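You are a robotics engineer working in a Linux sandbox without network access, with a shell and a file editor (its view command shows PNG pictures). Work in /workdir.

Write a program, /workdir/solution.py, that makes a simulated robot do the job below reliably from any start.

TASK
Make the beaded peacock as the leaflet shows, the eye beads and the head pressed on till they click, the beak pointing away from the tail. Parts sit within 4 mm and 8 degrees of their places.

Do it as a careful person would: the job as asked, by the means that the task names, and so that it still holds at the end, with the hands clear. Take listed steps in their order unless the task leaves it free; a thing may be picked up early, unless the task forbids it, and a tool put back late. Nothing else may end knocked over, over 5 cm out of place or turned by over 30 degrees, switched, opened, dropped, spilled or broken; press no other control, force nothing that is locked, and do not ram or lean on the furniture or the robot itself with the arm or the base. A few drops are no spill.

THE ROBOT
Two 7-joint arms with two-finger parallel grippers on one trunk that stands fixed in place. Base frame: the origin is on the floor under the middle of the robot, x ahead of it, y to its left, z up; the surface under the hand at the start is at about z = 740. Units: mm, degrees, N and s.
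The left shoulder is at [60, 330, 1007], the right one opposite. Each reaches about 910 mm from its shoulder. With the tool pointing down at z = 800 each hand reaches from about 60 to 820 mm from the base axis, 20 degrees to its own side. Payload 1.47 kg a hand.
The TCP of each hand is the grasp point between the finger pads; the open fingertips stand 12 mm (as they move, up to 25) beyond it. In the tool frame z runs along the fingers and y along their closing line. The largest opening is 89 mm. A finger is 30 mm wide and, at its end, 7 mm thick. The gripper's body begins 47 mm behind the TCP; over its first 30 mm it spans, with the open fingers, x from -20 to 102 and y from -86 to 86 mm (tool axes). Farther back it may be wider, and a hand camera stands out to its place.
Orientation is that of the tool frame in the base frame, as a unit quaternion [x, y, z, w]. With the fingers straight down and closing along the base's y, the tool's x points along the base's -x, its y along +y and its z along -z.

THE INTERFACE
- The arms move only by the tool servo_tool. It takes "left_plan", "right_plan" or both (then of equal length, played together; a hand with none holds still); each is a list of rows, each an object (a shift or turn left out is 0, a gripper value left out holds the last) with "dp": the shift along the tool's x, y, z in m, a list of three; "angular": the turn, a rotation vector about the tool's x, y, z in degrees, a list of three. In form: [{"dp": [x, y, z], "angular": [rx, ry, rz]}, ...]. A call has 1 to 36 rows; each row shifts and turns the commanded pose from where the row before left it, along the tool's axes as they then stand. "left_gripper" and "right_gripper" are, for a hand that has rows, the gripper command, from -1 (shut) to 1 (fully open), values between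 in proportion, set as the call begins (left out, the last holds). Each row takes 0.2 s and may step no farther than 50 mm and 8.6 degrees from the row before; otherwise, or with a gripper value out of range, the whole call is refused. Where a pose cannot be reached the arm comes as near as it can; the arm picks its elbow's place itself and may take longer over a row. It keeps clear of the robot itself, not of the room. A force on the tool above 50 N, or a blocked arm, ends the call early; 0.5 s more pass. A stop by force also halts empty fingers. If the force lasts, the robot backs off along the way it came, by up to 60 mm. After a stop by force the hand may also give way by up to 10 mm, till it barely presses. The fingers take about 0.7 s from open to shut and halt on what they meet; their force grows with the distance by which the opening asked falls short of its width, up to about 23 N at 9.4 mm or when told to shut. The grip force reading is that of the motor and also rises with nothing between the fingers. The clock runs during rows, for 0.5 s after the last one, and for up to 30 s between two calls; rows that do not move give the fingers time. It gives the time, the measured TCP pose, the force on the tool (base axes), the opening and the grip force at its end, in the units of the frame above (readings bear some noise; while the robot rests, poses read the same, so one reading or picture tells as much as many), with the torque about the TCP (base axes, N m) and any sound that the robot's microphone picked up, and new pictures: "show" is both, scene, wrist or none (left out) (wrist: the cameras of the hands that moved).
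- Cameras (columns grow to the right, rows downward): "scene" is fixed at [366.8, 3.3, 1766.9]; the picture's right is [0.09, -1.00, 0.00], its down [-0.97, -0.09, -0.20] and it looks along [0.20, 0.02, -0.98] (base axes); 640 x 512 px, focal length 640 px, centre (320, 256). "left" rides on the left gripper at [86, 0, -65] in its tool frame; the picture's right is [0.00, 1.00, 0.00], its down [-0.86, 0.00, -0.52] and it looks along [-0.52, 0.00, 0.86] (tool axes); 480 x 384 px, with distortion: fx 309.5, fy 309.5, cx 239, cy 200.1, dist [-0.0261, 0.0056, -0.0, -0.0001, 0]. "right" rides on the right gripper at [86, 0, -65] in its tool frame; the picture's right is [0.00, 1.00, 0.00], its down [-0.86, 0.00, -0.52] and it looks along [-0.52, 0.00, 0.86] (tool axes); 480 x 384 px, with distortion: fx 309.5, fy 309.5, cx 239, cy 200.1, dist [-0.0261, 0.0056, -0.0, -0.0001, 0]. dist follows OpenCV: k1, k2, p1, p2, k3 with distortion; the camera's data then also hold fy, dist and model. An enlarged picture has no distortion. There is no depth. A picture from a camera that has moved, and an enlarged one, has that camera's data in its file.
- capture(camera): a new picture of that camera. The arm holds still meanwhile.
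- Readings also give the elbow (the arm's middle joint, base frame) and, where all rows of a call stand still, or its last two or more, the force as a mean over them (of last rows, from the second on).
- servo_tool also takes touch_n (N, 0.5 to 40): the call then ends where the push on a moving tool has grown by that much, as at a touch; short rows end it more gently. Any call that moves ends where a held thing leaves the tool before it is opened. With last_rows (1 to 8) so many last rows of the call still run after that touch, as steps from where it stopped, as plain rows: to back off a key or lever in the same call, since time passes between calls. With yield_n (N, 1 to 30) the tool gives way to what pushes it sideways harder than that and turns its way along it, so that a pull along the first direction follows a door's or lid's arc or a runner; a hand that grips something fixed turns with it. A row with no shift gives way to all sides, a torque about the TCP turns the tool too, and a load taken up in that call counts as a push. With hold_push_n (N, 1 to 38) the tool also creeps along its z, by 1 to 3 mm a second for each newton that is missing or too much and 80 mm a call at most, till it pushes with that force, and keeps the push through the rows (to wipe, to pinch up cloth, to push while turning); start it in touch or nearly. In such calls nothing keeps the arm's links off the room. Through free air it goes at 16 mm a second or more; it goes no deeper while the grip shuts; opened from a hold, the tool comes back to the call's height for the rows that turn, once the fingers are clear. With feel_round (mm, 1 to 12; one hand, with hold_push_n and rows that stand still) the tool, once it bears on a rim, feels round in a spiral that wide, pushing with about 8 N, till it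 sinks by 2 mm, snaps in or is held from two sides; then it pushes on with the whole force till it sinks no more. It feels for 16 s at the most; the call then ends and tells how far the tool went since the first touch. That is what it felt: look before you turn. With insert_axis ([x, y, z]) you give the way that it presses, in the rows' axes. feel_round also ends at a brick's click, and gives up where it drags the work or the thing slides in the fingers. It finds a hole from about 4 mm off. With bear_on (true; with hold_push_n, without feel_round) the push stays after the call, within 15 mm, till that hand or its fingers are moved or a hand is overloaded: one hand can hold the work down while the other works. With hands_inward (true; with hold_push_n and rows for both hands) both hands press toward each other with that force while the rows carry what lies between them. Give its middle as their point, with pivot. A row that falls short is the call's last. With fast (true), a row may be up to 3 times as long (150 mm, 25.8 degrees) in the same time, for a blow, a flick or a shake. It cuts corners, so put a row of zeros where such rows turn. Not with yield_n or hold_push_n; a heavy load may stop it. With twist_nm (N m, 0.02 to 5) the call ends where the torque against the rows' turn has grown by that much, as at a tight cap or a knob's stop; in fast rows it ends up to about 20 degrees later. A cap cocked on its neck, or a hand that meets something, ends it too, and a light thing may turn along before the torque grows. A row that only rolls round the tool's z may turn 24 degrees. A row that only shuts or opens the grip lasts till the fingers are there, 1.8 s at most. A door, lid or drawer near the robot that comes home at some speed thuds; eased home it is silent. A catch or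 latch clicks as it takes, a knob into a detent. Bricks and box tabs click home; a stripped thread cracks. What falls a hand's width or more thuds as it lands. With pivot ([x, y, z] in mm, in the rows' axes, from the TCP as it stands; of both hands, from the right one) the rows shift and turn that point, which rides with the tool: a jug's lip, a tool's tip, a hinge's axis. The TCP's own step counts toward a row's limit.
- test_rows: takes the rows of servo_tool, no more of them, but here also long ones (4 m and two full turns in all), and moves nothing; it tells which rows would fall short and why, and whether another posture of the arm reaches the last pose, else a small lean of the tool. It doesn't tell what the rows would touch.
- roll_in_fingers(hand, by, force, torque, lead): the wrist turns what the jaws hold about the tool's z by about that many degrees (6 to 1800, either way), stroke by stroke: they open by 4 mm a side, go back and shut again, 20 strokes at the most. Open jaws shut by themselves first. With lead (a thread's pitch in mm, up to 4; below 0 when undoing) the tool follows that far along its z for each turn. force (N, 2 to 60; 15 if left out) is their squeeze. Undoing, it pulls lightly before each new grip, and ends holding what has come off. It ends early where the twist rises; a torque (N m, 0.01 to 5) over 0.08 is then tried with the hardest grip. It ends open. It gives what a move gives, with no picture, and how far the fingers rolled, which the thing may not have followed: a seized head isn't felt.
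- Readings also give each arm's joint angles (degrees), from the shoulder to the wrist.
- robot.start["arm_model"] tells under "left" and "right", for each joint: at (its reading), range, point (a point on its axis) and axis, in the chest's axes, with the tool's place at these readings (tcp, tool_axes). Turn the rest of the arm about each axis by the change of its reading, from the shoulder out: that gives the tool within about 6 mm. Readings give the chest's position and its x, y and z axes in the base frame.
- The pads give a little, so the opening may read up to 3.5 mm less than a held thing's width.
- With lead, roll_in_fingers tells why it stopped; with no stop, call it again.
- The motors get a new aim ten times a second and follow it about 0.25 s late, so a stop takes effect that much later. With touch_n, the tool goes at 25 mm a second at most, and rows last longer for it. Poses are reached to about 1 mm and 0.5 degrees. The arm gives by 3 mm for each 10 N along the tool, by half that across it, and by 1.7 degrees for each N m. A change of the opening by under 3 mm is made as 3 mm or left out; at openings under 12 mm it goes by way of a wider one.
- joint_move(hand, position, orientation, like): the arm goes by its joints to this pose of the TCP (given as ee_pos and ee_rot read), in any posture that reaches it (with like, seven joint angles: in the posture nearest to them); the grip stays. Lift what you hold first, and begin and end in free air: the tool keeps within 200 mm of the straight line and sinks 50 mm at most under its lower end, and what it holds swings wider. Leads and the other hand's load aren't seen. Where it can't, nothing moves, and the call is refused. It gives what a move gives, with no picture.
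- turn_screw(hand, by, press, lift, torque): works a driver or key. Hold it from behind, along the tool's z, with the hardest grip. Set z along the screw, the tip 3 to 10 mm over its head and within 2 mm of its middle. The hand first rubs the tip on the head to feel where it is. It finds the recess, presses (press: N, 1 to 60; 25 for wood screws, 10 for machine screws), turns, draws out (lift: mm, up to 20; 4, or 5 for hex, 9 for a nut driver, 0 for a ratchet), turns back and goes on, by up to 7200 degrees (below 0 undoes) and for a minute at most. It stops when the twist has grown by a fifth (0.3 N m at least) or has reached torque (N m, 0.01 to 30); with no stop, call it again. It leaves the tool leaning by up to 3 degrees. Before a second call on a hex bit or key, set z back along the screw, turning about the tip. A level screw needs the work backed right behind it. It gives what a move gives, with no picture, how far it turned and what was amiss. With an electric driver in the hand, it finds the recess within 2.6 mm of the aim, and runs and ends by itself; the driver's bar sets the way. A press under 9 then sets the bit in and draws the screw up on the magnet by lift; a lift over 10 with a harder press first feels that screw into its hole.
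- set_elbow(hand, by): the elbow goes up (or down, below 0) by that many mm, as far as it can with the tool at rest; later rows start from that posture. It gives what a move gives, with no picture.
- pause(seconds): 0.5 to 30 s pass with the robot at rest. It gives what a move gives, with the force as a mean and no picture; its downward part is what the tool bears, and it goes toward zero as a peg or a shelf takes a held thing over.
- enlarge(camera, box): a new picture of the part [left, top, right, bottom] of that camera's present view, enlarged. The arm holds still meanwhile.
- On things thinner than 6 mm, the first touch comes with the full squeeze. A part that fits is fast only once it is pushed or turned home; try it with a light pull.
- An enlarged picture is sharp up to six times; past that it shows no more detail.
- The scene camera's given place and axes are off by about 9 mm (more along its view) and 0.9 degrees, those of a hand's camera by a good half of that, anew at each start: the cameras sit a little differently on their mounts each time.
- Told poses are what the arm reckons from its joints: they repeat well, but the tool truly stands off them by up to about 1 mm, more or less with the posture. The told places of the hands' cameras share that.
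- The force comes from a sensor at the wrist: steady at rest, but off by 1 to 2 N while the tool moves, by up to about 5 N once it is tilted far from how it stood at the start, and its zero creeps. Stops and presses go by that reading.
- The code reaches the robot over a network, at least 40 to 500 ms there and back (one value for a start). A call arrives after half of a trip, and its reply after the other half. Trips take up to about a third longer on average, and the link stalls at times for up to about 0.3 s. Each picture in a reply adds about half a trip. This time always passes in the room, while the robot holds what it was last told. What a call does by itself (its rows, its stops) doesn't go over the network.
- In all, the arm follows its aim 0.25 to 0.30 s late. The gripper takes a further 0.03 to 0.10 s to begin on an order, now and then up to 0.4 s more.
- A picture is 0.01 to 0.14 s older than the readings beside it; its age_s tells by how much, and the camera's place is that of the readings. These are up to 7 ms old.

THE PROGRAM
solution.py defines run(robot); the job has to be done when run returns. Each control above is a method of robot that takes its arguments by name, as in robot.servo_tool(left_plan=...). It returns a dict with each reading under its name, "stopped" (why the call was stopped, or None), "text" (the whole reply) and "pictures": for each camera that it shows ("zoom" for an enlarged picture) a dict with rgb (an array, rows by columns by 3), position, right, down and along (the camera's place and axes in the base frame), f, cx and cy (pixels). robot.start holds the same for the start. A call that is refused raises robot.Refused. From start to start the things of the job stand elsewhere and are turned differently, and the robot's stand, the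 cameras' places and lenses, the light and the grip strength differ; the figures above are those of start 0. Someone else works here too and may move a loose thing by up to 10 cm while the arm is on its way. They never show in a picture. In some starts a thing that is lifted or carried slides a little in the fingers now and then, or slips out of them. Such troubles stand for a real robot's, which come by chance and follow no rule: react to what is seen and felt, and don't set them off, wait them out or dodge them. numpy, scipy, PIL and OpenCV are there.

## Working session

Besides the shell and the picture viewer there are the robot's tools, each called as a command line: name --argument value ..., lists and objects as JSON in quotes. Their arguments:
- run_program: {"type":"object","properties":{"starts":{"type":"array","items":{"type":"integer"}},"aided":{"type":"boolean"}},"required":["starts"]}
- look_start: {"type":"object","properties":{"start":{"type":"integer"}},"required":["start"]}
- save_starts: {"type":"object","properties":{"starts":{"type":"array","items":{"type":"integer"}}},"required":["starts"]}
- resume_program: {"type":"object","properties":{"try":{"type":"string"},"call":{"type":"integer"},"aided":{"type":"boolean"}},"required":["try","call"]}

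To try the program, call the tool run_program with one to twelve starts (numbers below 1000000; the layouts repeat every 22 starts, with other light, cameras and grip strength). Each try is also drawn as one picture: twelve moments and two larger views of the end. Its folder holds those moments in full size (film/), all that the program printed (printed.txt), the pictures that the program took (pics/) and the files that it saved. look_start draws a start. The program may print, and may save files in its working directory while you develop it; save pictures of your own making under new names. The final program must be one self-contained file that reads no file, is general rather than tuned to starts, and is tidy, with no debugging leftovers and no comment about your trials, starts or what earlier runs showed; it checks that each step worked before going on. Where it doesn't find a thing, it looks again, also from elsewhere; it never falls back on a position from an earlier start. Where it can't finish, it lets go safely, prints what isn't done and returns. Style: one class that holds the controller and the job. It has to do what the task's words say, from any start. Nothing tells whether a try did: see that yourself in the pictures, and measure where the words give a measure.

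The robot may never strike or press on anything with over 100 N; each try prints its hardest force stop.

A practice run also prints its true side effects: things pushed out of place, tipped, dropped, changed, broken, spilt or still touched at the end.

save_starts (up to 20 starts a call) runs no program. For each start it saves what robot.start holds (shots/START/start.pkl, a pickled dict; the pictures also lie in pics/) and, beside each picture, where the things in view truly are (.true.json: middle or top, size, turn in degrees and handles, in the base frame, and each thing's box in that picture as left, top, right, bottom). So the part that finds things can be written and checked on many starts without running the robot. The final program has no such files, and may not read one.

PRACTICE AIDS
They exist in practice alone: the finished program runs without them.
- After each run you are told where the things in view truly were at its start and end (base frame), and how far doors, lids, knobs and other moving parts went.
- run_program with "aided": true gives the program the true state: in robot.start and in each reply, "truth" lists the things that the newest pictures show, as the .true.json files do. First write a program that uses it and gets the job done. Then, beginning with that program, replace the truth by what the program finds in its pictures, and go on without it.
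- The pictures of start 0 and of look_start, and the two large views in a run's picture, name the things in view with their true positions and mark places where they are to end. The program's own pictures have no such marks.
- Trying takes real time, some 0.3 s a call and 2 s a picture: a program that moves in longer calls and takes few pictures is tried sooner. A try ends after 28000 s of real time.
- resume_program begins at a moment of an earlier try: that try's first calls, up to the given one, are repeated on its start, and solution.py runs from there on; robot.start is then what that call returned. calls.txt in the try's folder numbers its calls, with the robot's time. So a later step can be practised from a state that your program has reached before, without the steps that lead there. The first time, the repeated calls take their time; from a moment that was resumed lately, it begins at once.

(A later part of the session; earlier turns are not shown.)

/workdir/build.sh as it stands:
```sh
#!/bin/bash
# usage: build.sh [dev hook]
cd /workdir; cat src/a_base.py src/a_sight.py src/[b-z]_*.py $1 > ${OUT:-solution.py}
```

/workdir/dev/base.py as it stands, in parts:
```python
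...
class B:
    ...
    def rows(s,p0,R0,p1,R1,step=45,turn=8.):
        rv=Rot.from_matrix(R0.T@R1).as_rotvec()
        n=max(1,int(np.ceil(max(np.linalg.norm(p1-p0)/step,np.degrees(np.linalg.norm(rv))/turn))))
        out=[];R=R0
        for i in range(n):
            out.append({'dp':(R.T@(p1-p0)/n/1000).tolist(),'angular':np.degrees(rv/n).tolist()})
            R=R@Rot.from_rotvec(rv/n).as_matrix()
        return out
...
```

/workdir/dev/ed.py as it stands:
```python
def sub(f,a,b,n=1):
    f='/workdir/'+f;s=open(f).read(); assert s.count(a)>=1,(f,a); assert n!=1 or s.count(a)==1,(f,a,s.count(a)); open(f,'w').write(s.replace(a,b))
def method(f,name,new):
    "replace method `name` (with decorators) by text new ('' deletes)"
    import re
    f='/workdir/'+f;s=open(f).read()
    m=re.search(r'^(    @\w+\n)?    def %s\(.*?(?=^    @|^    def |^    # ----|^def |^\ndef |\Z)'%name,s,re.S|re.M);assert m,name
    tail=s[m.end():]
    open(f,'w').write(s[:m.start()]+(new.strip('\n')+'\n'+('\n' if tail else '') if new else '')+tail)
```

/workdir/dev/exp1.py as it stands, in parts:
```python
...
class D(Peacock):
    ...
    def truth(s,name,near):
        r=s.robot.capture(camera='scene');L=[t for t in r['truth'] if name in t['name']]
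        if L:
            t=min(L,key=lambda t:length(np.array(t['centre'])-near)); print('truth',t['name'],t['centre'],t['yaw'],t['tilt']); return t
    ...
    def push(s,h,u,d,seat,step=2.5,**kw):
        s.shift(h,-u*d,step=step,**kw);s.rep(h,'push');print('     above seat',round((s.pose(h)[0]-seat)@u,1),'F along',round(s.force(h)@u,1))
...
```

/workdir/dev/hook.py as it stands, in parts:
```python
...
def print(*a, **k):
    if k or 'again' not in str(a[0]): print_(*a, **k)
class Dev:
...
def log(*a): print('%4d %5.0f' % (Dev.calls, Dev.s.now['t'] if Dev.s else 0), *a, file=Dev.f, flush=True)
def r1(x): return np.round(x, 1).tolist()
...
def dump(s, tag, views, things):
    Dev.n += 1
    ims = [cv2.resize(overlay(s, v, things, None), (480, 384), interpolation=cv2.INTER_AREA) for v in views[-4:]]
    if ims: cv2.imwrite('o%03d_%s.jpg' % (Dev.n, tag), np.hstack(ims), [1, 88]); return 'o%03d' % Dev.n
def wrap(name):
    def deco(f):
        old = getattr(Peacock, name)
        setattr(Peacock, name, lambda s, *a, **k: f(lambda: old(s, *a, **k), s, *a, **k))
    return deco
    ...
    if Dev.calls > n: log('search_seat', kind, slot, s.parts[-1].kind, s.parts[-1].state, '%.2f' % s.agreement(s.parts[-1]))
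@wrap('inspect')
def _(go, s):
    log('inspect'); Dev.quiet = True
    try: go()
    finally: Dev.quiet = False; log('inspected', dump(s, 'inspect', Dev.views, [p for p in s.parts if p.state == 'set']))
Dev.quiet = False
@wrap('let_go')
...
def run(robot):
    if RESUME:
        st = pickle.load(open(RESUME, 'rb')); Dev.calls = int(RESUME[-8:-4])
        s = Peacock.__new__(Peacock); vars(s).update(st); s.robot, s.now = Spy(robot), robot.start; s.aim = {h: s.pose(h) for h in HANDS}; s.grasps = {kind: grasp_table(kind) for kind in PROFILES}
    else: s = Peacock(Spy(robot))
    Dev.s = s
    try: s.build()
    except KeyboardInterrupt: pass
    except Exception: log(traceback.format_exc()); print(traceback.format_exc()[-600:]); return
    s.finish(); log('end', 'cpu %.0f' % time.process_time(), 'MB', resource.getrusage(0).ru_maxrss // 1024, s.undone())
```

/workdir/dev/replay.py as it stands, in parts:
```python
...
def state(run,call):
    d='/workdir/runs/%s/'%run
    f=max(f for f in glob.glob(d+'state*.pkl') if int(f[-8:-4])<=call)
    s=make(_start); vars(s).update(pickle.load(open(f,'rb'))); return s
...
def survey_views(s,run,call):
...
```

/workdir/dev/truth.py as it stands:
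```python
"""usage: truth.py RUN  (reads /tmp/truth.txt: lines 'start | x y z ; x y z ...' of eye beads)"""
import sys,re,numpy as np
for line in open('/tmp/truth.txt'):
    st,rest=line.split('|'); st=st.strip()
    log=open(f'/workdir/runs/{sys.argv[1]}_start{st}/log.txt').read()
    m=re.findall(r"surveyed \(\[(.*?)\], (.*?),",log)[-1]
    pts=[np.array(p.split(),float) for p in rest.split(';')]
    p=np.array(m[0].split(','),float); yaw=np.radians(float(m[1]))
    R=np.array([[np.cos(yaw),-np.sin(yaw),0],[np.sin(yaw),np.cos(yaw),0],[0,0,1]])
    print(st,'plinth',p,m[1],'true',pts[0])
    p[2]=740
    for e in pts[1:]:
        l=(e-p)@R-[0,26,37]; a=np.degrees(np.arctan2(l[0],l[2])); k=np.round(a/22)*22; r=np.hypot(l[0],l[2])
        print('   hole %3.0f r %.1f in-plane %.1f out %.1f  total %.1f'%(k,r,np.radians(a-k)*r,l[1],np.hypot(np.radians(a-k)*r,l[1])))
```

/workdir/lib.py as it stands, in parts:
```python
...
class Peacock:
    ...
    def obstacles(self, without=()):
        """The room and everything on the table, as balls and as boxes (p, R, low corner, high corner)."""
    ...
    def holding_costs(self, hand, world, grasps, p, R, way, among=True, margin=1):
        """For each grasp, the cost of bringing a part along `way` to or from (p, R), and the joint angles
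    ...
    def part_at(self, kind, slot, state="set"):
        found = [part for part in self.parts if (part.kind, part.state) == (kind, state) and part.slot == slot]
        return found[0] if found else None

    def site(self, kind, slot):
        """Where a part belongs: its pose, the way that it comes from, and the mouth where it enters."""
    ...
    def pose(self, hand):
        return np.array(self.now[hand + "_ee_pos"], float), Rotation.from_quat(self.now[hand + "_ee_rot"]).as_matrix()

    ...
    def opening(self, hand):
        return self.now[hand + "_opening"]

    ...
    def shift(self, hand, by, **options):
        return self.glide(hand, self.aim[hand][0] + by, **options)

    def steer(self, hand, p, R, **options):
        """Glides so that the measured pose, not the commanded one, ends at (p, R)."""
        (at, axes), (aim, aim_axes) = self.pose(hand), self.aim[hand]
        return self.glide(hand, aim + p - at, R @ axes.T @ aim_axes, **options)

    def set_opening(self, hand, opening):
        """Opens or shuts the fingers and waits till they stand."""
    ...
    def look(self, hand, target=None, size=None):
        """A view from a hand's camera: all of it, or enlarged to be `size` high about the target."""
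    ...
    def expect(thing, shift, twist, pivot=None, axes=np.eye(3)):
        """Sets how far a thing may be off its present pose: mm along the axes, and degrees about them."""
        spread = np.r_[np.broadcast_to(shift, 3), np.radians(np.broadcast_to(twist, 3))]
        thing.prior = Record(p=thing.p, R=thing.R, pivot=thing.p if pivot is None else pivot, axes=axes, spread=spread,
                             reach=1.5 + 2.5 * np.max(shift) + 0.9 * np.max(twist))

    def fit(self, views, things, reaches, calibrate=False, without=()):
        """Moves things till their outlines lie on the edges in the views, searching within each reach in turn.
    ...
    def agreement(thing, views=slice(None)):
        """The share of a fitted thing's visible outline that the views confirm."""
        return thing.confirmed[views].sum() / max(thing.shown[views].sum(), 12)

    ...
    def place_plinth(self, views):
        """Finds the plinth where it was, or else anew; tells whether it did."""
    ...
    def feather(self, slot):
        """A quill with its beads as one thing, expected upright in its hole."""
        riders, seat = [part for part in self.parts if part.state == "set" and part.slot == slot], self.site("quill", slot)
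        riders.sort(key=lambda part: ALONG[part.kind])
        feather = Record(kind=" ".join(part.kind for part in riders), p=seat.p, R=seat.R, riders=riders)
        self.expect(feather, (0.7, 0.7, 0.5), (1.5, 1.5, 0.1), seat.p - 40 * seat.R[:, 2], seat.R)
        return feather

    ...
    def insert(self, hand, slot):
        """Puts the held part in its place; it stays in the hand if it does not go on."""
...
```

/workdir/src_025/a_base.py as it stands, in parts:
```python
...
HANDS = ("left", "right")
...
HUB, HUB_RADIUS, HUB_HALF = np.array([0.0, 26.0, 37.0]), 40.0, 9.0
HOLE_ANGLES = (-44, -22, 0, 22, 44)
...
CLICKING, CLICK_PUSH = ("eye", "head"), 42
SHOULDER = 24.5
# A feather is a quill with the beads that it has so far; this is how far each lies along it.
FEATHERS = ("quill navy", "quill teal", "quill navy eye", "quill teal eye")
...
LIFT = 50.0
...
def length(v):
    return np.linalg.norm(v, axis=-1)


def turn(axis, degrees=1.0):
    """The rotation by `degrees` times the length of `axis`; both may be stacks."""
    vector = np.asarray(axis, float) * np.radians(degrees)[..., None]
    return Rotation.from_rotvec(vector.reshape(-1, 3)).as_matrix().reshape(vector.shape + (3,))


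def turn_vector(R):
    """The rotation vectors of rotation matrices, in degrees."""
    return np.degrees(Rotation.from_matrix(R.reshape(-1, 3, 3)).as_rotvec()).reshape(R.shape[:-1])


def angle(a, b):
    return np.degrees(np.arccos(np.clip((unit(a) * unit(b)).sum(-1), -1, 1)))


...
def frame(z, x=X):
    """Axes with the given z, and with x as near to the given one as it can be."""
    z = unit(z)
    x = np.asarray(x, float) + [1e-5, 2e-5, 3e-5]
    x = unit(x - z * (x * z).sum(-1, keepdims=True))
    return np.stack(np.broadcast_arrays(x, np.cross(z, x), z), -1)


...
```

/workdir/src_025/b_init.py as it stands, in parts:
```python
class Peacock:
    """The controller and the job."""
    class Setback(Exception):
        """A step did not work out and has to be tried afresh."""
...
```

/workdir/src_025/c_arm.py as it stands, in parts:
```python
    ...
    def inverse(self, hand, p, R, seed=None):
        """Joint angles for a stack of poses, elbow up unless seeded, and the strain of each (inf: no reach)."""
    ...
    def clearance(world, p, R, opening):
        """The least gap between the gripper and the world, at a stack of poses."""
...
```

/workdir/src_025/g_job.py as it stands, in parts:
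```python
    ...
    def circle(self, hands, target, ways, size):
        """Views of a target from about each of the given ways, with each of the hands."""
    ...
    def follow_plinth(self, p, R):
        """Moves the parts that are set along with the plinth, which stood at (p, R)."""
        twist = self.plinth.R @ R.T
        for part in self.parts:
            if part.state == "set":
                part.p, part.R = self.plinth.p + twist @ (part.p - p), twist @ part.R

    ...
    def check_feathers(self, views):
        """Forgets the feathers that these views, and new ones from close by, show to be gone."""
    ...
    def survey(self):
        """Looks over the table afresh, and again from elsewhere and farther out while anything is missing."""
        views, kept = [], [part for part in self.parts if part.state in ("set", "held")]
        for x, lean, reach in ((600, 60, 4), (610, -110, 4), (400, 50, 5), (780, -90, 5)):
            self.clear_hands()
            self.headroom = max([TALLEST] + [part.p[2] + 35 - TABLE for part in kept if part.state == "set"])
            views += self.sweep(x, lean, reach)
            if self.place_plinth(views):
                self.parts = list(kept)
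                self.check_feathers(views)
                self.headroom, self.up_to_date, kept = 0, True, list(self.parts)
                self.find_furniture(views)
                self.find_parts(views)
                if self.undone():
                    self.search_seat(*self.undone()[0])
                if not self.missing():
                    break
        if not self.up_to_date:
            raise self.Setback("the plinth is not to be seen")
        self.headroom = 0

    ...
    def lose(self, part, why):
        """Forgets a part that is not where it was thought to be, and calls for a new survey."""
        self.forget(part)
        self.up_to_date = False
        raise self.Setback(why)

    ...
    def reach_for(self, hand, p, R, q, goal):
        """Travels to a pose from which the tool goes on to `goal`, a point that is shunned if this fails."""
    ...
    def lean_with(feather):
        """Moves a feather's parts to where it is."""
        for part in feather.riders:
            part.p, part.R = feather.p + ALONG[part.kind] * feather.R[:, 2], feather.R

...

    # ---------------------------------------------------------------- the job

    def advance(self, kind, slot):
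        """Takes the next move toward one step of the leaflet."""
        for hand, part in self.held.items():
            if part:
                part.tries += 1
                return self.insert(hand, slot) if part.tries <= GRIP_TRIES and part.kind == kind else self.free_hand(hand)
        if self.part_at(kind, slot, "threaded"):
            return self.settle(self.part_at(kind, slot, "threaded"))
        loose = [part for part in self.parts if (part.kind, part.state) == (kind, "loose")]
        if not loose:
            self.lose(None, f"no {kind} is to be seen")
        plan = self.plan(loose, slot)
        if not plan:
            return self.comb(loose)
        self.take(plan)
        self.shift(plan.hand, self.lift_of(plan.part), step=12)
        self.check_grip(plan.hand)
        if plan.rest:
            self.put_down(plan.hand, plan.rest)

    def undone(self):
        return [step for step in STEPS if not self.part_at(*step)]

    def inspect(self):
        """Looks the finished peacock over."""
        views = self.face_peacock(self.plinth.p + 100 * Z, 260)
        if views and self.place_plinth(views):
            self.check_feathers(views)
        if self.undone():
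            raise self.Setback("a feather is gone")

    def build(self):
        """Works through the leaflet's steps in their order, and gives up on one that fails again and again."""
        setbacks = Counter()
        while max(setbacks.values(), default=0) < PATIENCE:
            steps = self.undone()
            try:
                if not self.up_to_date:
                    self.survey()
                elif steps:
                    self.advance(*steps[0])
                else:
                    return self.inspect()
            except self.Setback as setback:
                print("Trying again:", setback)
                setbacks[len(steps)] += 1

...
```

```bash
cd /workdir && cat dev/replay.py; ls runs/025_start53/pics | tail -8; cat runs/025_start53/pics/$(ls runs/025_start53/pics | tail -2 | grep json) | head -c 900; ls runs/025_start53/*.pkl | tail -12; awk '$1>=510' runs/025_start53/log.txt | grep -v -e STOPPED -e thread -e push_home -e '^.*sight' -e check | cut -c1-110
```

```text
"""Rebuilds views from a run's saved pictures (runs with dev/hook.py)."""
import sys,re,json;sys.path[:0]=['/workdir','/workdir/dev']
from data import *
_start=pickle.load(open('/workdir/shots/0/start.pkl','rb'))
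def state(run,call):
    d='/workdir/runs/%s/'%run
    f=max(f for f in glob.glob(d+'state*.pkl') if int(f[-8:-4])<=call)
    s=make(_start); vars(s).update(pickle.load(open(f,'rb'))); return s
def enlarges(run):
    d='/workdir/runs/%s/'%run
    refused=[int(l[:4]) for l in open(d+'log.txt') if 'REFUSED' in l]
    calls=[int(l.split()[0]) for l in open(d+'calls.txt') if 'enlarge' in l]
    for r in refused: calls=[c+(c>=r) for c in calls]
    return dict(zip(calls,sorted((f[:-4] for f in glob.glob(d+'pics/*zoom.png')),key=lambda f:int(f.split('/')[-1][:-5]))))
def pic_of(run,call): return enlarges(run)[call]
def view(s,run,call,hand,opening=50,other=None):
    f=pic_of(run,call); j=json.load(open(f+'.json'))
    A=np.array([j['right'],j['down'],j['along']]).T; R=A@CAMERA_AXES.T; R=frame(R[:,2],R[:,0]); p=np.array(j['position'])-R@CAMERA_PLACE
    j['rgb']=cv2.imread(f+'.png')[...,::-1]
    h=s.arms[OTHER[hand]].home
    return s.develop(hand,j,{hand:(p,R,opening),OTHER[hand]:other or (h.p,h.R,50)})
def checks(run,kind):
    "(call, hand, planned position, agreement)"
    out=[]
    for l in open('/workdir/runs/%s/log.txt'%run):
        m=re.search(r'== plan (\w+) \w+ (left|right) cost [\d.]+ (\[.*?\])',l)
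        if m: plan=m; fresh=True
        m=re.search(r'check (\w+) moved .* agree ([\d.]+)',l)
        if m and m[1]==kind and fresh: out.append((int(l[:4]),plan[2],np.array(eval(plan[3])),float(m[2])))
        if m or 'comb' in l: fresh=False
    return out
def survey_views(s,run,call):
    "views of the last survey before call"
    L=[l for l in open('/workdir/runs/%s/log.txt'%run) if re.match(r'\s*\d+\s+\d+ survey',l) and int(l[:4])<=call]
    a,b=int(L[-2][:4]),int(L[-1][:4]); out=[]
    for c,f in enlarges(run).items():
        j=json.load(open(f+'.json'))
        if a<c<=b and j['f']<330 and j['along'][2]<-0.9: out.append(view(s,run,c,'left' if j['position'][1]>30 else 'right'))
    return out
967_zoom.json
967_zoom.png
971_zoom.json
971_zoom.png
992_zoom.json
992_zoom.png
993_zoom.json
993_zoom.png
{"position": [569.3, 93.6, 922.0], "right": [-0.6749, -0.7379, 0.0104], "down": [-0.3832, 0.3384, -0.8595], "along": [0.6306, -0.584, -0.5111], "f": 407.0, "cx": 238.5, "cy": 206.8, "age_s": 0.071}runs/025_start53/state0397.pkl
runs/025_start53/state0440.pkl
runs/025_start53/state0475.pkl
runs/025_start53/state0506.pkl
runs/025_start53/state0550.pkl
runs/025_start53/state0585.pkl
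runs/025_start53/state0653.pkl
runs/025_start53/state0696.pkl
runs/025_start53/state0734.pkl
runs/025_start53/state0774.pkl
runs/025_start53/state0822.pkl
runs/025_start53/state0855.pkl
 517   912 took opening 26.5 of 27.2 grip 26.2
 541   944 HEARD snap
 550   953 confirm [-0.5, -2.2, 1.2] tilt 1.2  [69, 88] [101, 111] o035
 550   953 == plan eye 4 right cost 3.1 [623.3, -334.9, 762.6] up -0.11 slant 90 h -3 w 27.2 gc 0.4 None cpu 4
 560   974 took opening 26.5 of 27.2 grip 25.5
 578   997 HEARD snap
 585  1004 confirm [0.0, 2.9, 0.7] tilt 1.6  [81, 62] [108, 102] o038
 585  1004 == plan eye 1 right cost 3.5 [763.3, -264.4, 753.6] up 0.05 slant 75 h -3 w 27.2 gc 0.7 None cpu 4
 595  1025 took opening 26.9 of 27.2 grip 26.2
 599  1033 SETBACK eye 1 forced move
 599  1033 survey
 623  1072 feathers 0.75/267 0.77/276 0.71/200 0.72/162 0.68/147
 623  1072 surveyed ([657.0, -17.6, 740.1], 170.2, 'agree 0.89') missing [] [('body', 566, -406, 761), ('eye',
 644  1104 HEARD snap
 653  1112 confirm [0.5, -2.3, 2.4] tilt 1.2  [65, 47] [99, 82] o041
 653  1112 == plan eye 3 right cost 3.2 [757.7, -325.2, 753.5] up -0.02 slant 90 h -3 w 27.2 gc 0.4 None cpu 4
 663  1132 took opening 26.9 of 27.2 grip 26.1
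 674  1156 SETBACK eye 3 the eye was set down as it came
 674  1156 survey
 696  1188 feathers 0.77/266 0.70/236 0.55/281 0.75/165 0.66/146
 696  1188 surveyed ([657.3, -18.0, 740.2], 170.2, 'agree 0.92') missing [] [('body', 566, -406, 761), ('eye',
 696  1188 == plan eye 3 left cost 3.2 [434.8, -7.2, 753.8] up -0.27 slant 45 h -3 w 27.2 gc 0.7 None cpu 4
 706  1212 took opening 26.9 of 27.2 grip 26.2
 727  1246 HEARD snap
 734  1253 confirm [1.0, 2.5, 1.3] tilt 1.5  [115, 108] [139, 141] o045
 734  1253 == plan eye 2 right cost 5.3 [724.3, -205.1, 753.6] up -0.05 slant 60 h -3 w 27.2 gc 0.7 None cpu 4
 744  1273 took opening 26.9 of 27.2 grip 26.0
 765  1302 HEARD snap
 774  1310 confirm [0.6, 1.9, 0.8] tilt 1.2  [46, 92] [79, 119] o048
 774  1310 == plan body None right cost 2.7 [565.8, -406.0, 761.3] up 1.00 slant 45 h 0 w 37.8 gc 0.4 None cpu
 785  1333 took opening 37.6 of 37.8 grip 26.1
 799  1366 SETBACK body None the body was set down as it came
 799  1366 survey
 822  1402 feathers 0.76/238 0.70/233 0.59/274 0.69/248 0.62/206
 822  1402 surveyed ([657.3, -17.8, 740.0], 170.2, 'agree 0.92') missing [] [('body', 444, 21, 759), ('head', 
 822  1402 == plan body None left cost 2.0 [444.0, 20.7, 758.6] up 0.00 slant 30 h 0 w 37.8 gc 0.7 None cpu 1
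 831  1422 took opening 37.2 of 37.8 grip 25.2
 855  1461 confirm [-0.0, -0.1, 0.9] tilt 0.2  [91, 86] [104, 114] o052
 855  1461 == plan head None right cost 11.1 [561.7, -186.7, 757.9] up 0.00 slant 90 h -15 w 17.0 gc 2.2 None 
 866  1491 took opening 16.4 of 17.0 grip 25.6
 874  1514 SETBACK head None forced move
 874  1514 survey
 898  1552 feathers 0.74/238 0.68/236 0.56/276 0.57/247 0.53/204
 898  1552 surveyed ([657.0, -17.7, 740.1], 170.2, 'agree 0.86') missing [] []
 923  1589 HEARD snap
 930  1595 confirm [0.3, -0.3, -0.0] tilt 0.4 roll 1 [73, 103] [119, 164] o055
 930  1595 inspect
 939  1610 feathers 0.80/220 0.78/281 0.71/272 0.61/195 0.68/257
 939  1610 inspected o056
 941  1615 end cpu 262 MB 1219 []
```

```bash
cd /workdir && OUT=lib.py ./build.sh && cat > /tmp/lean.py <<'E'
import sys; sys.path.insert(0,'/workdir/dev')
from replay import *
cv2.setNumThreads(1)
run=sys.argv[1]
L=open('/workdir/runs/%s/log.txt'%run).read().split('\n')
out=['## '+run]
slot=None
for l in L:
    m=re.search(r'== plan (\w+) (\w+)',l)
    if m: kind,slot=m[1],m[2]
    if 'confirm' in l and kind=='eye':
        out.append('t=%s set slot %s out %.1f'%(l.split()[1],slot,-eval(l[l.index('['):l.index(']')+1])[0]))
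    if 'surveyed' in l and slot and kind in('eye','body','head'):
        c=int(l[:4]); 
        s=state(run,c+40)
        views=survey_views(s,run,c)
        sts=sorted(int(f[-8:-4]) for f in glob.glob('/workdir/runs/%s/state*.pkl'%run))
        s=state(run,c)
        s.place_plinth(views)
        res=[]
        for k in range(5):
            f=s.feather(k)
            if not f.kind.endswith('eye'): continue
            seat=s.site('quill',k)
            s.expect(f,(0.3,0.3,0.5),(2,2,0.1),seat.p-40*seat.R[:,2],seat.R)
            s.fit(views,[f],(6,4,2,1.5,1),without=f.riders)
            e=(f.p+57*f.R[:,2]-seat.p-57*seat.axis)@seat.R
            res.append('%d:%5.1f'%(k,-e[0]))
        out.append('t=%s survey  '%l.split()[1]+'  '.join(res))
print('\n'.join(out))
E
for s in 45 46 48 53 57 65; do python3 /tmp/lean.py 025_start$s > /tmp/lean$s.txt 2>&1 & done; wait; cat /tmp/lean??.txt
```

```text
## 025_start45
t=1140 set slot 0 out -0.3
t=1213 set slot 4 out 0.7
t=1303 survey  0: -1.1  4:  0.3
t=1351 set slot 1 out 1.4
t=1444 survey  0: -1.4  1:  1.1  4:  0.4
t=1549 set slot 3 out -0.4
t=1661 set slot 2 out 0.1
t=1753 survey  0: -1.6  1: -0.3  2: -0.7  3: -0.4  4:  0.5
t=1956 survey  0: -1.7  1: -0.5  2: -0.8  3: -0.7  4:  0.4
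## 025_start46
t=1053 set slot 0 out -0.2
t=1108 set slot 4 out 0.7
t=1175 survey  0:  0.8  4:  0.4
t=1208 set slot 1 out -2.1
t=1291 survey  0:  2.1  1: -3.0  4: -0.3
t=1353 set slot 3 out -0.8
t=1419 set slot 2 out -2.6
t=1496 survey  0:  2.6  1: -3.1  2: -3.0  3: -2.2  4: -2.4
t=1640 survey  0:  2.8  1: -3.0  2: -2.8  3: -2.0  4: -2.2
## 025_start48
t=1161 set slot 0 out 0.3
t=1231 set slot 4 out -0.7
t=1298 survey  0:  0.9  4: -1.8
t=1339 set slot 1 out -1.2
t=1395 survey  0:  1.1  1: -0.8  4: -2.4
t=1478 survey  0:  1.3  1: -0.7  4: -2.4
t=1544 set slot 3 out -1.1
t=1611 set slot 2 out -1.6
t=1706 survey  0:  1.2  1: -1.9  2: -0.9  3:  0.3  4: -2.6
t=1847 survey  0:  1.3  1: -2.2  2: -1.2  3: -0.6  4: -2.5
## 025_start53
t=953 set slot 0 out 0.5
t=1004 set slot 4 out -0.0
t=1072 survey  0:  0.3  4: -0.8
t=1112 set slot 1 out -0.5
t=1188 survey  0:  0.2  1: -1.1  4: -1.4
t=1253 set slot 3 out -1.0
t=1310 set slot 2 out -0.6
t=1402 survey  0:  0.0  1: -1.4  2: -1.7  3: -1.0  4: -2.5
t=1552 survey  0: -0.1  1: -1.6  2: -1.5  3: -1.4  4: -3.1
## 025_start57
t=1270 set slot 0 out -0.4
t=1330 set slot 4 out -0.2
t=1406 survey  0: -1.3  4: -0.3
t=1460 set slot 1 out -1.1
t=1553 survey  0: -1.6  1: -0.7  4: -0.6
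t=1628 set slot 3 out 2.3
t=1705 set slot 2 out -1.4
t=1800 survey  0: -2.4  1: -0.8  2: -1.8  3:  2.2  4: -1.9
t=1982 survey  0: -2.5  1: -0.9  2: -2.1  3:  2.3  4: -2.2
## 025_start65
t=1122 set slot 0 out 0.7
t=1192 set slot 4 out -0.3
t=1277 survey  0:  1.5  4: -0.2
t=1319 set slot 1 out 0.0
t=1426 survey  0:  1.5  1: -2.4  4:  0.4
t=1492 set slot 3 out 0.2
t=1616 set slot 2 out -0.6
t=1718 survey  0:  1.7  1: -2.4  2: -1.8  3:  0.7  4:  2.0
t=1950 survey  0:  1.2  1: -0.3  2: -2.9  3:  1.2  4:  2.1
```

```bash
cd /workdir
cat dev/ed.py; cat src/b_init.py; sed -n 110,135p src/a_base.py; cat src/c_arm.py | sed -n 60,133p
```

```text
def sub(f,a,b,n=1):
    f='/workdir/'+f;s=open(f).read(); assert s.count(a)>=1,(f,a); assert n!=1 or s.count(a)==1,(f,a,s.count(a)); open(f,'w').write(s.replace(a,b))
def method(f,name,new):
    "replace method `name` (with decorators) by text new ('' deletes)"
    import re
    f='/workdir/'+f;s=open(f).read()
    m=re.search(r'^(    @\w+\n)?    def %s\(.*?(?=^    @|^    def |^    # ----|^def |^\ndef |\Z)'%name,s,re.S|re.M);assert m,name
    tail=s[m.end():]
    open(f,'w').write(s[:m.start()]+(new.strip('\n')+'\n'+('\n' if tail else '') if new else '')+tail)


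class Peacock:
    """The controller and the job."""

    class Setback(Exception):
        """A step did not work out and has to be tried afresh."""

    def __init__(self, robot):
        self.robot, self.now = robot, robot.start
        self.arms = {hand: self.read_arm(hand) for hand in HANDS}
        for hand, y in zip(HANDS, (420, -360)):
            p, R = np.array([430.0, y, 1030]), frame(X - 2 * Z, X)
            self.arms[hand].home = Record(p=p, R=R, q=self.inverse(hand, p[None], R[None])[0][0])
        self.aim = {hand: self.pose(hand) for hand in HANDS}
        self.mounts = {hand: (CAMERA_PLACE, CAMERA_AXES) for hand in HANDS}
        self.held = {hand: None for hand in HANDS}
        self.grasps = {kind: grasp_table(kind) for kind in PROFILES}
        self.greys, self.heard, self.clicked, self.bad_poses = {}, "", set(), []
        self.calibrated, self.up_to_date, self.headroom = False, False, TALLEST
        self.parts, self.boards, self.plinth, self.leaflet = [], [], None, None
        self.corner, self.cloth = NEAREST_CORNER, np.zeros((0, 4))

    def read_arm(self, hand):
        """The arm's geometry in the base frame, with joint ranges that leave some room."""
        model = self.now["arm_model"][hand]
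        origin, chest = np.array(self.now["chest position"]), np.array(self.now["chest axes"])
        low, high = np.array(model["range"]).T
        tool = np.array(model["tool_axes"]) @ chest
        return Record(at=np.array(model["at"]), points=origin + np.array(model["point"]) @ chest,
                      axes=unit(np.array(model["axis"]) @ chest), tcp=origin + np.array(model["tcp"]) @ chest,
                      tool=frame(tool[2], tool[0]),
                      low=np.maximum(low + 4, [-120, -100, -150, 38, -155, -80, -180]),
                      high=np.minimum(high - 4, [120, 110, 150, 170, 155, 120, 180]))
    return Rotation.from_rotvec(vector.reshape(-1, 3)).as_matrix().reshape(vector.shape + (3,))


def turn_vector(R):
    """The rotation vectors of rotation matrices, in degrees."""
    return np.degrees(Rotation.from_matrix(R.reshape(-1, 3, 3)).as_rotvec()).reshape(R.shape[:-1])


def angle(a, b):
    return np.degrees(np.arccos(np.clip((unit(a) * unit(b)).sum(-1), -1, 1)))


def angle_about(axis, a, b):
    """The signed angle from a to b, seen along a unit axis."""
    return np.degrees(np.arctan2((np.cross(a, b) * axis).sum(-1),
                                 (a * b).sum(-1) - (a * axis).sum(-1) * (b * axis).sum(-1)))


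def frame(z, x=X):
    """Axes with the given z, and with x as near to the given one as it can be."""
    z = unit(z)
    x = np.asarray(x, float) + [1e-5, 2e-5, 3e-5]
    x = unit(x - z * (x * z).sum(-1, keepdims=True))
    return np.stack(np.broadcast_arrays(x, np.cross(z, x), z), -1)


        return np.clip(q, model.low, model.high)

    def arm_balls(self, hand, q):
        """Balls round the upper arm, the forearm and the wrist."""
        p, R, points, _ = self.forward(hand, q)
        knuckle = p - 247 * R[:, :, 2]
        centres = [np.linspace(points[:, 0], points[:, 2], 4)[1:], np.linspace(points[:, 3], points[:, 5], 7),
                   [(points[:, 5] + knuckle) / 2, knuckle, p - 200 * R[:, :, 2]]]
        centres = np.concatenate(centres).transpose(1, 0, 2)
        return np.concatenate([centres, np.broadcast_to(np.r_[[62] * 10, 55, 52, 46][:, None], (len(q), 13, 1))], 2)

    # ---------------------------------------------------------------- obstacles

    def obstacles(self, without=()):
        """The room and everything on the table, as balls and as boxes (p, R, low corner, high corner)."""
        balls = [placed(FILLING[part.kind], part.p, part.R) for part in self.parts
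                 if part.state != "held" and not any(part is other for other in without)]
        blocks = []
        for board in self.boards:
            model = BOARDS[board.kind]
            plate = np.r_[-model.half, 0], np.r_[model.half, BOARD_HEIGHT]
            blocks += [(board.p, board.R, *block) for block in [plate] + model.blocks]
            balls.append(placed(np.array([(*peg, z, 2.5) for peg in model.pegs for z in (11, 15)]), board.p, board.R))
        if self.plinth:
            blocks.append((self.plinth.p, self.plinth.R, SLAB * [-1, -1, 0], SLAB))
            balls.append(placed(PLINTH_BALLS, self.plinth.p, self.plinth.R))
        for p, R, low, high in blocks:
            top = corners(low, high)[[1, 3, 7, 5, 1]]
            balls.append(placed(np.vstack([string(a, b, 0, 6) for a, b in zip(top, top[1:])]), p, R))
        far = np.full(3, 3e3)
        blocks += [(self.corner, np.eye(3), low, high)
                   for low, high in ((-far, far * (1 - Z)), (-far, far * (1 - Y)), (far * (X - 1), far))]
        if self.leaflet:
            blocks.append((self.leaflet.p, self.leaflet.R @ turn(Y, LEAFLET_LEAN),
                           np.array([-6, -LEAFLET_HALF - 40, -20]), np.array([250, LEAFLET_HALF + 40, 340])))
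        if self.headroom:
            blocks.append((TABLE * Z, np.eye(3), np.array([400.0, -520, 0]), np.array([1100.0, 560, self.headroom])))
        return Record(balls=np.vstack(balls + [self.cloth]), boxes=blocks)

    @staticmethod
    def ball_clearance(world, balls):
        """The least gap between each set of a stack of balls and the world."""
        centres, radii = balls[..., :3], balls[..., 3]
        gap = np.min([box_gap((centres - p) @ R, low, high) for p, R, low, high in world.boxes], 0)
        flat = centres.reshape(-1, 3)
        near = world.balls[box_gap(world.balls[:, :3], flat.min(0), flat.max(0)) < radii.max() + world.balls[:, 3] + 40]
        if len(near):
            squares = (flat ** 2).sum(1)[:, None] + (near[:, :3] ** 2).sum(1) - 2 * flat @ near[:, :3].T
            gap = np.minimum(gap, (np.sqrt(np.maximum(squares, 0)) - near[:, 3]).min(1).reshape(gap.shape))
        return (gap - radii).min(-1)

    @staticmethod
    def clearance(world, p, R, opening):
        """The least gap between the gripper and the world, at a stack of poses."""
        points = np.vstack([corners(low, high) for low, high in hand_boxes(opening)])
        points = np.float32(p[:, None] + np.vstack([points, points * [1, -1, 1]]) @ R.transpose(0, 2, 1))
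        gap = np.min([box_gap((points - np.float32(at)) @ np.float32(axes), *np.float32([low, high])).min(1)
                      for at, axes, low, high in world.boxes], 0)
        free = np.flatnonzero(gap > -5)
        balls = np.float32(world.balls[box_gap(world.balls[:, :3], p.min(0), p.max(0)) < 240 + world.balls[:, 3]])
        local = balls[:, :3] @ np.float32(R[free]) - np.float32(p[free, None] @ R[free])
        pose, index = np.nonzero(box_gap(local, np.float32([-60, -92, -185]), np.float32([115, 92, 26]))
                                 < balls[:, 3] + 30)
        np.minimum.at(gap, free[pose], hand_gap(local[pose, index], opening) - balls[index, 3])
        return np.minimum(gap, 30)

    def path_clearance(self, world, p, R, openings, shifts, margin=1):
        """The least clearance over shifted copies of the poses; one that has lost its margin is followed no further."""
        gap = np.full(len(p), 30.0)
        for shift in shifts:
            for opening in set(openings[gap > margin]):
                free = (gap > margin) & (openings == opening)
                gap[free] = np.minimum(gap[free], self.clearance(world, (p + shift)[free], R[free], opening))
        return gap
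```

```bash
cd /workdir && python3 - <<'E'
import sys,re; sys.path.insert(0,'dev')
from ed import *
method('src/g_job.py','inspect','')
sub('src/g_job.py','''    # ---------------------------------------------------------------- the job
''','''    # ---------------------------------------------------------------- righting the tail

    def leaning_feathers(self, limit):
        """Looks the peacock over along the plane of its tail, and gives the feathers whose eye beads stand
        farther out of that plane than `limit`."""
        ways = np.outer((1, -1), self.plinth.R[:, 0]) + 2 * Z
        views = self.circle(HANDS, self.plinth.p + self.plinth.R @ HUB + 50 * Z, ways, 260)
        if not views or not self.place_plinth(views):
            self.lose(None, "the plinth is not where it was")
        self.check_feathers(views)
        if not self.up_to_date:
            raise self.Setback("a feather is gone")
        feathers, stand = [self.feather(slot) for slot in range(len(HOLE_ANGLES))], (self.plinth.p, self.plinth.R)
        self.expect(self.plinth, (1, 1, 0.2), (0.05, 0.05, 0.7))
        riders = [part for feather in feathers for part in feather.riders]
        self.fit(views, [self.plinth, *feathers], (5, 3, 1.5, 1), without=riders)
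        self.follow_plinth(*stand)
        for feather in feathers:
            self.lean_with(feather)
            feather.lean = (feather.riders[-1].p - self.plinth.p) @ self.plinth.R[:, 1] - HUB[1]
        return [feather for feather in feathers if abs(feather.lean) > limit]

    def right_feather(self, feather):
        """Closes the fingers loosely round a leaning feather's eye bead, so that it comes into the tail's plane."""
        across, eye, seen_at = self.plinth.R[:, 1], feather.riders[-1], feather.p
        downs, goal = turn(across, np.arange(-60, 61, 15.0)) @ -Z, eye.p - feather.lean * across
        R = np.vstack([frame(downs, side * np.cross(across, downs)) for side in (1, -1)])
        ways = Record(p=-10 * R[:, :, 2], R=R, opening=np.full(len(R), EYE_WIDTH + 17))
        costs, angles = zip(*(self.holding_costs(hand, self.obstacles(), ways, goal, np.eye(3), LIFT * Z)
                              for hand in HANDS))
        if not np.isfinite(costs).any():
            return
        k, i = np.unravel_index(np.argmin(costs), np.shape(costs))
        hand, p = HANDS[k], goal + ways.p[i]
        self.set_opening(hand, ways.opening[i])
        self.reach_for(hand, p + LIFT * Z, R[i], angles[k][i], p)
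        self.expect(feather, 2, 0.1)
        self.fit([self.look(hand, eye.p, 120)], [feather], (5, 3, 1.5, 1), without=feather.riders)
        if feather.shown.sum() > 15 and self.agreement(feather) < 0.3:
            self.lose(None, "the peacock is not where it was")
        p = p + (feather.p - seen_at) @ across * across
        self.steer(hand, p + 2 * Z, R[i], step=5, touch_n=3)
        if length(self.pose(hand)[0] - p) < 4:
            self.steer(hand, p, R[i])
            self.set_opening(hand, EYE_WIDTH + 0.6)
            self.set_opening(hand, ways.opening[i])
        self.shift(hand, LIFT * Z, step=12)

    def right_tail(self, limit):
        """The quills have play in the hub: rights the feathers that lean, and looks again till none does."""
        self.leaning = self.leaning_feathers(limit)
        for _ in range(3):
            if self.leaning:
                for feather in self.leaning:
                    self.right_feather(feather)
                self.leaning = self.leaning_feathers(limit)

    # ---------------------------------------------------------------- the job
''')
sub('src/g_job.py','''        if self.part_at(kind, slot, "threaded"):
            return self.settle''','''        if kind == "body" and self.leaning is None:
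            return self.right_tail(FINE_LEAN)
        if self.part_at(kind, slot, "threaded"):
            return self.settle''')
sub('src/g_job.py','return self.inspect()','return self.right_tail(MOST_LEAN)')
sub('src/g_job.py','''        if self.undone():
            print("Not done:", ", ".join(kind if slot is None else f"{kind} {slot + 1}" for kind, slot in self.undone()))
        else:
            print("The peacock is complete.")
''','''        undone = [kind if slot is None else f"{kind} {slot + 1}" for kind, slot in self.undone()]
        undone += [f"righting feather {feather.riders[0].slot + 1}" for feather in self.leaning or ()]
        print("Not done: " + ", ".join(undone) if undone else "The peacock is complete.")
''')
sub('src/b_init.py','''        self.corner, self.cloth =''','''        self.leaning = None
        self.corner, self.cloth =''')
sub('src/a_base.py','''SHOULDER = 24.5
''','''# An eye bead's greatest width, and its width where it tapers so much that a grip there holds under any push.
EYE_WIDTH, SHOULDER = 27.2, 24.5
# How far an eye bead may stand out of the tail's plane: when the tail is made, and in the end.
FINE_LEAN, MOST_LEAN = 1.0, 1.7
''')
s=open('dev/hook.py').read()
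a=s.index("@wrap('inspect')"); b=s.index("Dev.quiet = False\n@wrap('let_go')")
s=s[:a]+'''@wrap('leaning_feathers')
def _(go, s, limit):
    r = go(); fs = Dev.things[1:]
    inp = [((f.riders[-1].p - s.site('quill', k).p) @ s.site('quill', k).R)[1] for k, f in enumerate(fs)]
    log('leans', r1([f.lean for f in fs]), 'in-plane', r1(inp), 'agree', [round(s.agreement(f), 2).item() for f in Dev.things], r1(s.plinth.p), r1(turn_vector(s.plinth.R)[2]), len(Dev.views), dump(s, 'inspect', Dev.views, [p for p in s.parts if p.state == 'set'])); return r
@wrap('right_feather')
def _(go, s, f):
    p = f.p; rows = []; across = s.plinth.R[:, 1]
    Dev.trace = lambda h, r, k: rows.append('%s y%.1f w%.1f g%.0f' % (h[0], (np.array(r[h + '_ee_pos']) - s.plinth.p) @ across - HUB[1], r[h + '_opening'], r[h + '_gripper_force']))
    try: go()
    finally: Dev.trace = None; log('right', f.riders[0].slot, 'lean %.1f seen %.1f agree %.2f/%d' % (f.lean, (f.p - p) @ across, s.agreement(f), f.shown.sum()), ' | '.join(rows[-5:]), dump(s, 'right', Dev.views, [f]))
'''+s[b:]
def setv(k,v):
    global s
    s=re.sub(r"^%s = .*"%k,"%s = %s"%(k,v),s,flags=re.M)
setv('MOVED','[]');setv('DUMP','[]')
s=s.replace("s = Peacock.__new__(Peacock); vars(s)","s = Peacock.__new__(Peacock); s.leaning = None; vars(s)")
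open('dev/hook.py','w').write(s)
E
sed -i 's/-e STOPPED /-e "STOPPED.*\\(left the tool\\|above\\|blocked\\)" -e leans /' dev/sum.sh
OUT=lib.py ./build.sh; ./build.sh dev/hook.py; cat > /tmp/t.py <<'E'
import sys; sys.path.insert(0,'/workdir/dev')
from replay import *
import time
for st in (45,46,48,53,57,65):
    run='025_start%d'%st
    s=state(run,5000); s.leaning=None; s.bad_poses=[]
    out=[]
    for slot in range(5):
        f=s.feather(slot); s.lean_with(f); f.lean=0
        class Stop(Exception): pass
        def so(hand,o): pass
        def rf(hand,p,R,q,goal): out.append('%s tilt %.0f'%(hand[0],angle(R[:,2],-Z))); raise Stop
        s.set_opening=so; s.reach_for=rf
        try: s.right_feather(f); out.append('NONE')
        except Stop: pass
    print(st,out,[p.kind for p in s.parts if p.state!='set'])
E
python3 /tmp/t.py
```

```text
45 ['l tilt 15', 'l tilt 0', 'l tilt 15', 'l tilt 15', 'r tilt 0'] ['head']
46 ['r tilt 0', 'r tilt 0', 'r tilt 0', 'r tilt 0', 'r tilt 0'] ['head']
48 ['r tilt 0', 'l tilt 0', 'r tilt 0', 'r tilt 0', 'r tilt 0'] ['head']
53 ['NONE', 'r tilt 15', 'r tilt 0', 'l tilt 0', 'l tilt 0'] ['head']
57 ['r tilt 15', 'r tilt 0', 'r tilt 15', 'l tilt 0', 'l tilt 0'] ['head']
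65 ['l tilt 0', 'l tilt 0', 'l tilt 0', 'l tilt 0', 'l tilt 0'] ['head']
```

```bash
cd /workdir && cat > /tmp/t.py <<'E'
import sys; sys.path.insert(0,'/workdir/dev')
from replay import *
np.set_printoptions(precision=1,suppress=True,linewidth=200)
s=state('025_start53',5000); s.bad_poses=[]
print(s.leaflet.p, turn_vector(s.leaflet.R))
f=s.feather(0); s.lean_with(f); across=s.plinth.R[:,1]; goal=f.riders[-1].p; print(goal)
downs=turn(across,np.arange(-90,91,15.0))@-Z
R=np.vstack([frame(downs,side*np.cross(across,downs)) for side in (1,-1)])
for depth in (10,0,-10):
    p=goal-depth*R[:,:,2]
    print('tool z x',R[:,0,2]); print('gap',s.clearance(s.obstacles(),p,R,44)); print('up ',s.clearance(s.obstacles(),p+50*Z,R,44))
    for h in HANDS:
        print(h,s.inverse(h,p,R)[1]); print(h,s.holding_costs(h,s.obstacles(),Record(p=p-goal,R=R,opening=np.full(len(R),44.2)),goal,np.eye(3),LIFT*Z)[0])
E
python3 /tmp/t.py; sed -n 1,60p src/c_arm.py
```

```text
[804.  48. 740.] [0. 0. 8.]
[738.6 -58.3 867.5]
tool z x [-1.  -1.  -0.9 -0.7 -0.5 -0.3  0.   0.3  0.5  0.7  0.9  1.   1.  -1.  -1.  -0.9 -0.7 -0.5 -0.3  0.   0.3  0.5  0.7  0.9  1.   1. ]
gap [-68.  -45.1 -25.1  -9.2   8.5   8.5   7.4   0.5  -5.4 -14.4 -20.5 -47.4 -36.6 -68.  -45.1 -11.5   8.5   8.5   8.5   7.4  -7.  -20.7 -23.8 -21.3 -47.4 -10.3]
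up  [-43.  -20.1  -0.1  15.8  17.3  16.7  17.6  19.8  20.   18.4   4.4 -15.9 -35.8 -43.  -20.1  13.5  19.5  17.3  16.7  17.6  19.8  11.6 -13.  -24.7 -24.  -35.8]
left [inf inf inf inf inf inf inf inf 0.  0.1 0.2 0.1 1.9 inf inf inf inf inf inf inf inf 0.  0.1 0.2 0.1 1. ]
left [inf inf inf inf inf inf inf inf inf inf inf inf inf inf inf inf inf inf inf inf inf inf inf inf inf inf]
right [inf inf inf inf inf inf inf 0.  0.  0.1 0.3 0.1 0.7 inf inf inf inf inf inf inf 0.  0.  0.1 0.3 0.1 0.6]
right [inf inf inf inf inf inf inf inf inf inf inf inf inf inf inf inf inf inf inf inf inf inf inf inf inf inf]
tool z x [-1.  -1.  -0.9 -0.7 -0.5 -0.3  0.   0.3  0.5  0.7  0.9  1.   1.  -1.  -1.  -0.9 -0.7 -0.5 -0.3  0.   0.3  0.5  0.7  0.9  1.   1. ]
gap [-59.7 -38.5 -20.5  -6.9   8.5   8.5  -2.   -9.5 -13.9 -21.3 -24.6 -47.  -46.5 -59.7 -38.5  -6.9   8.5   8.5   8.5  -2.  -14.2 -20.7 -25.1 -24.6 -47.  -10.2]
up  [-34.7 -13.5   4.5  13.7  12.3  13.6  17.1  19.2  17.    9.9  -5.6 -16.8 -35.8 -34.7 -13.5  14.8  13.7  12.3  13.6  17.1  19.2   6.9 -13.  -15.4 -19.5 -35.8]
left [inf inf inf inf inf inf inf inf 0.  0.1 0.2 0.1 1.8 inf inf inf inf inf inf inf inf 0.  0.1 0.3 0.1 1. ]
left [inf inf inf inf inf inf inf inf inf inf inf inf inf inf inf inf inf inf inf inf inf inf inf inf inf inf]
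right [inf inf inf inf inf inf inf 0.  0.  0.1 0.3 0.1 0.7 inf inf inf inf inf inf inf 0.  0.  0.1 0.3 0.1 0.6]
right [inf inf inf inf inf inf inf inf inf inf inf inf inf inf inf inf inf inf inf inf inf inf inf inf inf inf]
tool z x [-1.  -1.  -0.9 -0.7 -0.5 -0.3  0.   0.3  0.5  0.7  0.9  1.   1.  -1.  -1.  -0.9 -0.7 -0.5 -0.3  0.   0.3  0.5  0.7  0.9  1.   1. ]
gap [-51.5 -31.8 -15.8  -4.6   8.5   5.4  -5.3 -15.5 -23.5 -26.  -34.6 -45.2 -47.3 -51.5 -31.8  -2.2   8.5   8.5   5.4  -5.6 -19.7 -23.5 -25.3 -34.6 -45.2 -10.2]
up  [-26.5  -6.8   9.2   9.7   9.3  12.4  13.5  13.   12.    0.5 -15.6 -25.2 -35.8 -26.5  -6.8  10.1   9.7   9.3  12.4  13.5  13.   -0.1 -15.6 -15.4 -22.5 -35.8]
left [inf inf inf inf inf inf inf inf 0.  0.1 0.2 0.1 1.8 inf inf inf inf inf inf inf inf 0.  0.1 0.3 0.1 1. ]
left [inf inf inf inf inf inf inf inf inf inf inf inf inf inf inf inf inf inf inf inf inf inf inf inf inf inf]
right [inf inf inf inf inf inf inf 0.  0.  0.1 0.3 0.1 0.7 inf inf inf inf inf inf inf 0.  0.  0.1 0.3 0.1 0.6]
right [inf inf inf inf inf inf inf inf inf inf inf inf inf inf inf inf inf inf inf inf inf inf inf inf inf inf]

    # ---------------------------------------------------------------- kinematics

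    def forward(self, hand, q):
        """Tool poses, and the joints' points and axes, at a stack of joint angles."""
        model = self.arms[hand]
        R, p = np.tile(np.eye(3), (len(q), 1, 1)), np.zeros((len(q), 3))
        points, axes = [], []
        for point, axis, step in zip(model.points, model.axes, np.radians(q - model.at).T):
            points.append(p + R @ point)
            axes.append(R @ axis)
            K = np.cross(np.eye(3), axis)
            R = R @ (np.eye(3) + np.sin(step)[:, None, None] * K + (1 - np.cos(step))[:, None, None] * (K @ K))
            p = points[-1] - R @ point
        return p + R @ model.tcp, R @ model.tool, np.stack(points, 1), np.stack(axes, 1)

    def inverse(self, hand, p, R, seed=None):
        """Joint angles for a stack of poses, elbow up unless seeded, and the strain of each (inf: no reach)."""
        if seed is not None:
            return self.converge(hand, p, R, np.array(np.broadcast_to(seed, (len(p), 7)), float), 0)
        guesses = self.first_guesses(hand, p, R)
        q, strain = self.converge(hand, np.tile(p, (3, 1)), np.tile(R, (3, 1, 1)), guesses, 1)
        best = strain.reshape(3, -1).argmin(0) * len(p) + np.arange(len(p))
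        return q[best], strain[best]

    def converge(self, hand, p, R, q, easing):
        """Damped least squares from q; `easing` lets the spare joint drift toward an upright elbow."""
        model = self.arms[hand]
        pull = easing * np.array([0, 0, 0.3, 0, 0.08, 0, 0.03])
        for step in range(30 if easing else 12):
            at, axes_now, points, axes = self.forward(hand, q)
            error = np.c_[(p - at) / 200, np.radians(turn_vector(R @ axes_now.transpose(0, 2, 1)))]
            J = np.concatenate([np.cross(axes, at[:, None] - points) / 200, axes], 2)
            drift = -np.radians(q) * pull * (step < 22)
            damped = J.transpose(0, 2, 1) @ J + 0.002 * np.eye(6)
            change = drift + (J @ np.linalg.solve(damped, (error - (drift[:, None] @ J)[:, 0])[..., None]))[..., 0]
            q = q + np.degrees(change / np.maximum(1, abs(change).max(1, keepdims=True) / 0.5))
            q = np.clip(q, model.low, model.high)
        room = np.minimum(q - model.low, model.high - q)
        strain = (np.maximum(0, 1 - room / 20) ** 2).sum(1) * 2 + (q[:, 2] / 90) ** 2 + (q[:, 4] / 170) ** 2
        return q, np.where((length(error) < 0.004) & (points[:, 5, 2] > TABLE + 70), strain, np.inf)

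    def first_guesses(self, hand, p, R):
        """Three stacks of joint angles near the poses: the wrist unrolled, and rolled either way."""
        model = self.arms[hand]
        out = p - 240 * R[:, :, 2] - model.points[0]
        far = np.clip(length(out) - 40, 220, 620)
        bend = np.degrees(np.arccos((far ** 2 - 298 ** 2 - 351 ** 2) / (2 * 298 * 351)))
        q = np.zeros((len(p), 7))
        q[:, 0] = np.degrees(np.arctan2(out[:, 1], out[:, 0])) * np.sign(model.axes[0, 2])
        q[:, 1] = angle(out, Z) - 0.55 * bend - 10
        q[:, 3] = bend + 23
        axes = self.forward(hand, q)[3]
        roll = angle_about(axes[:, 4], axes[:, 5], np.cross(axes[:, 4], R[:, :, 2]))
        q, R = np.tile(q, (3, 1)), np.tile(R, (3, 1, 1))
        q[len(p):, 4] = np.r_[roll, roll - 180 * np.sign(roll)]
        for joint, column in ((5, 2), (6, 0)):
            _, now, _, axes = self.forward(hand, q)
            q[:, joint] = angle_about(axes[:, joint], now[:, :, column], R[:, :, column])
        return np.clip(q, model.low, model.high)
```

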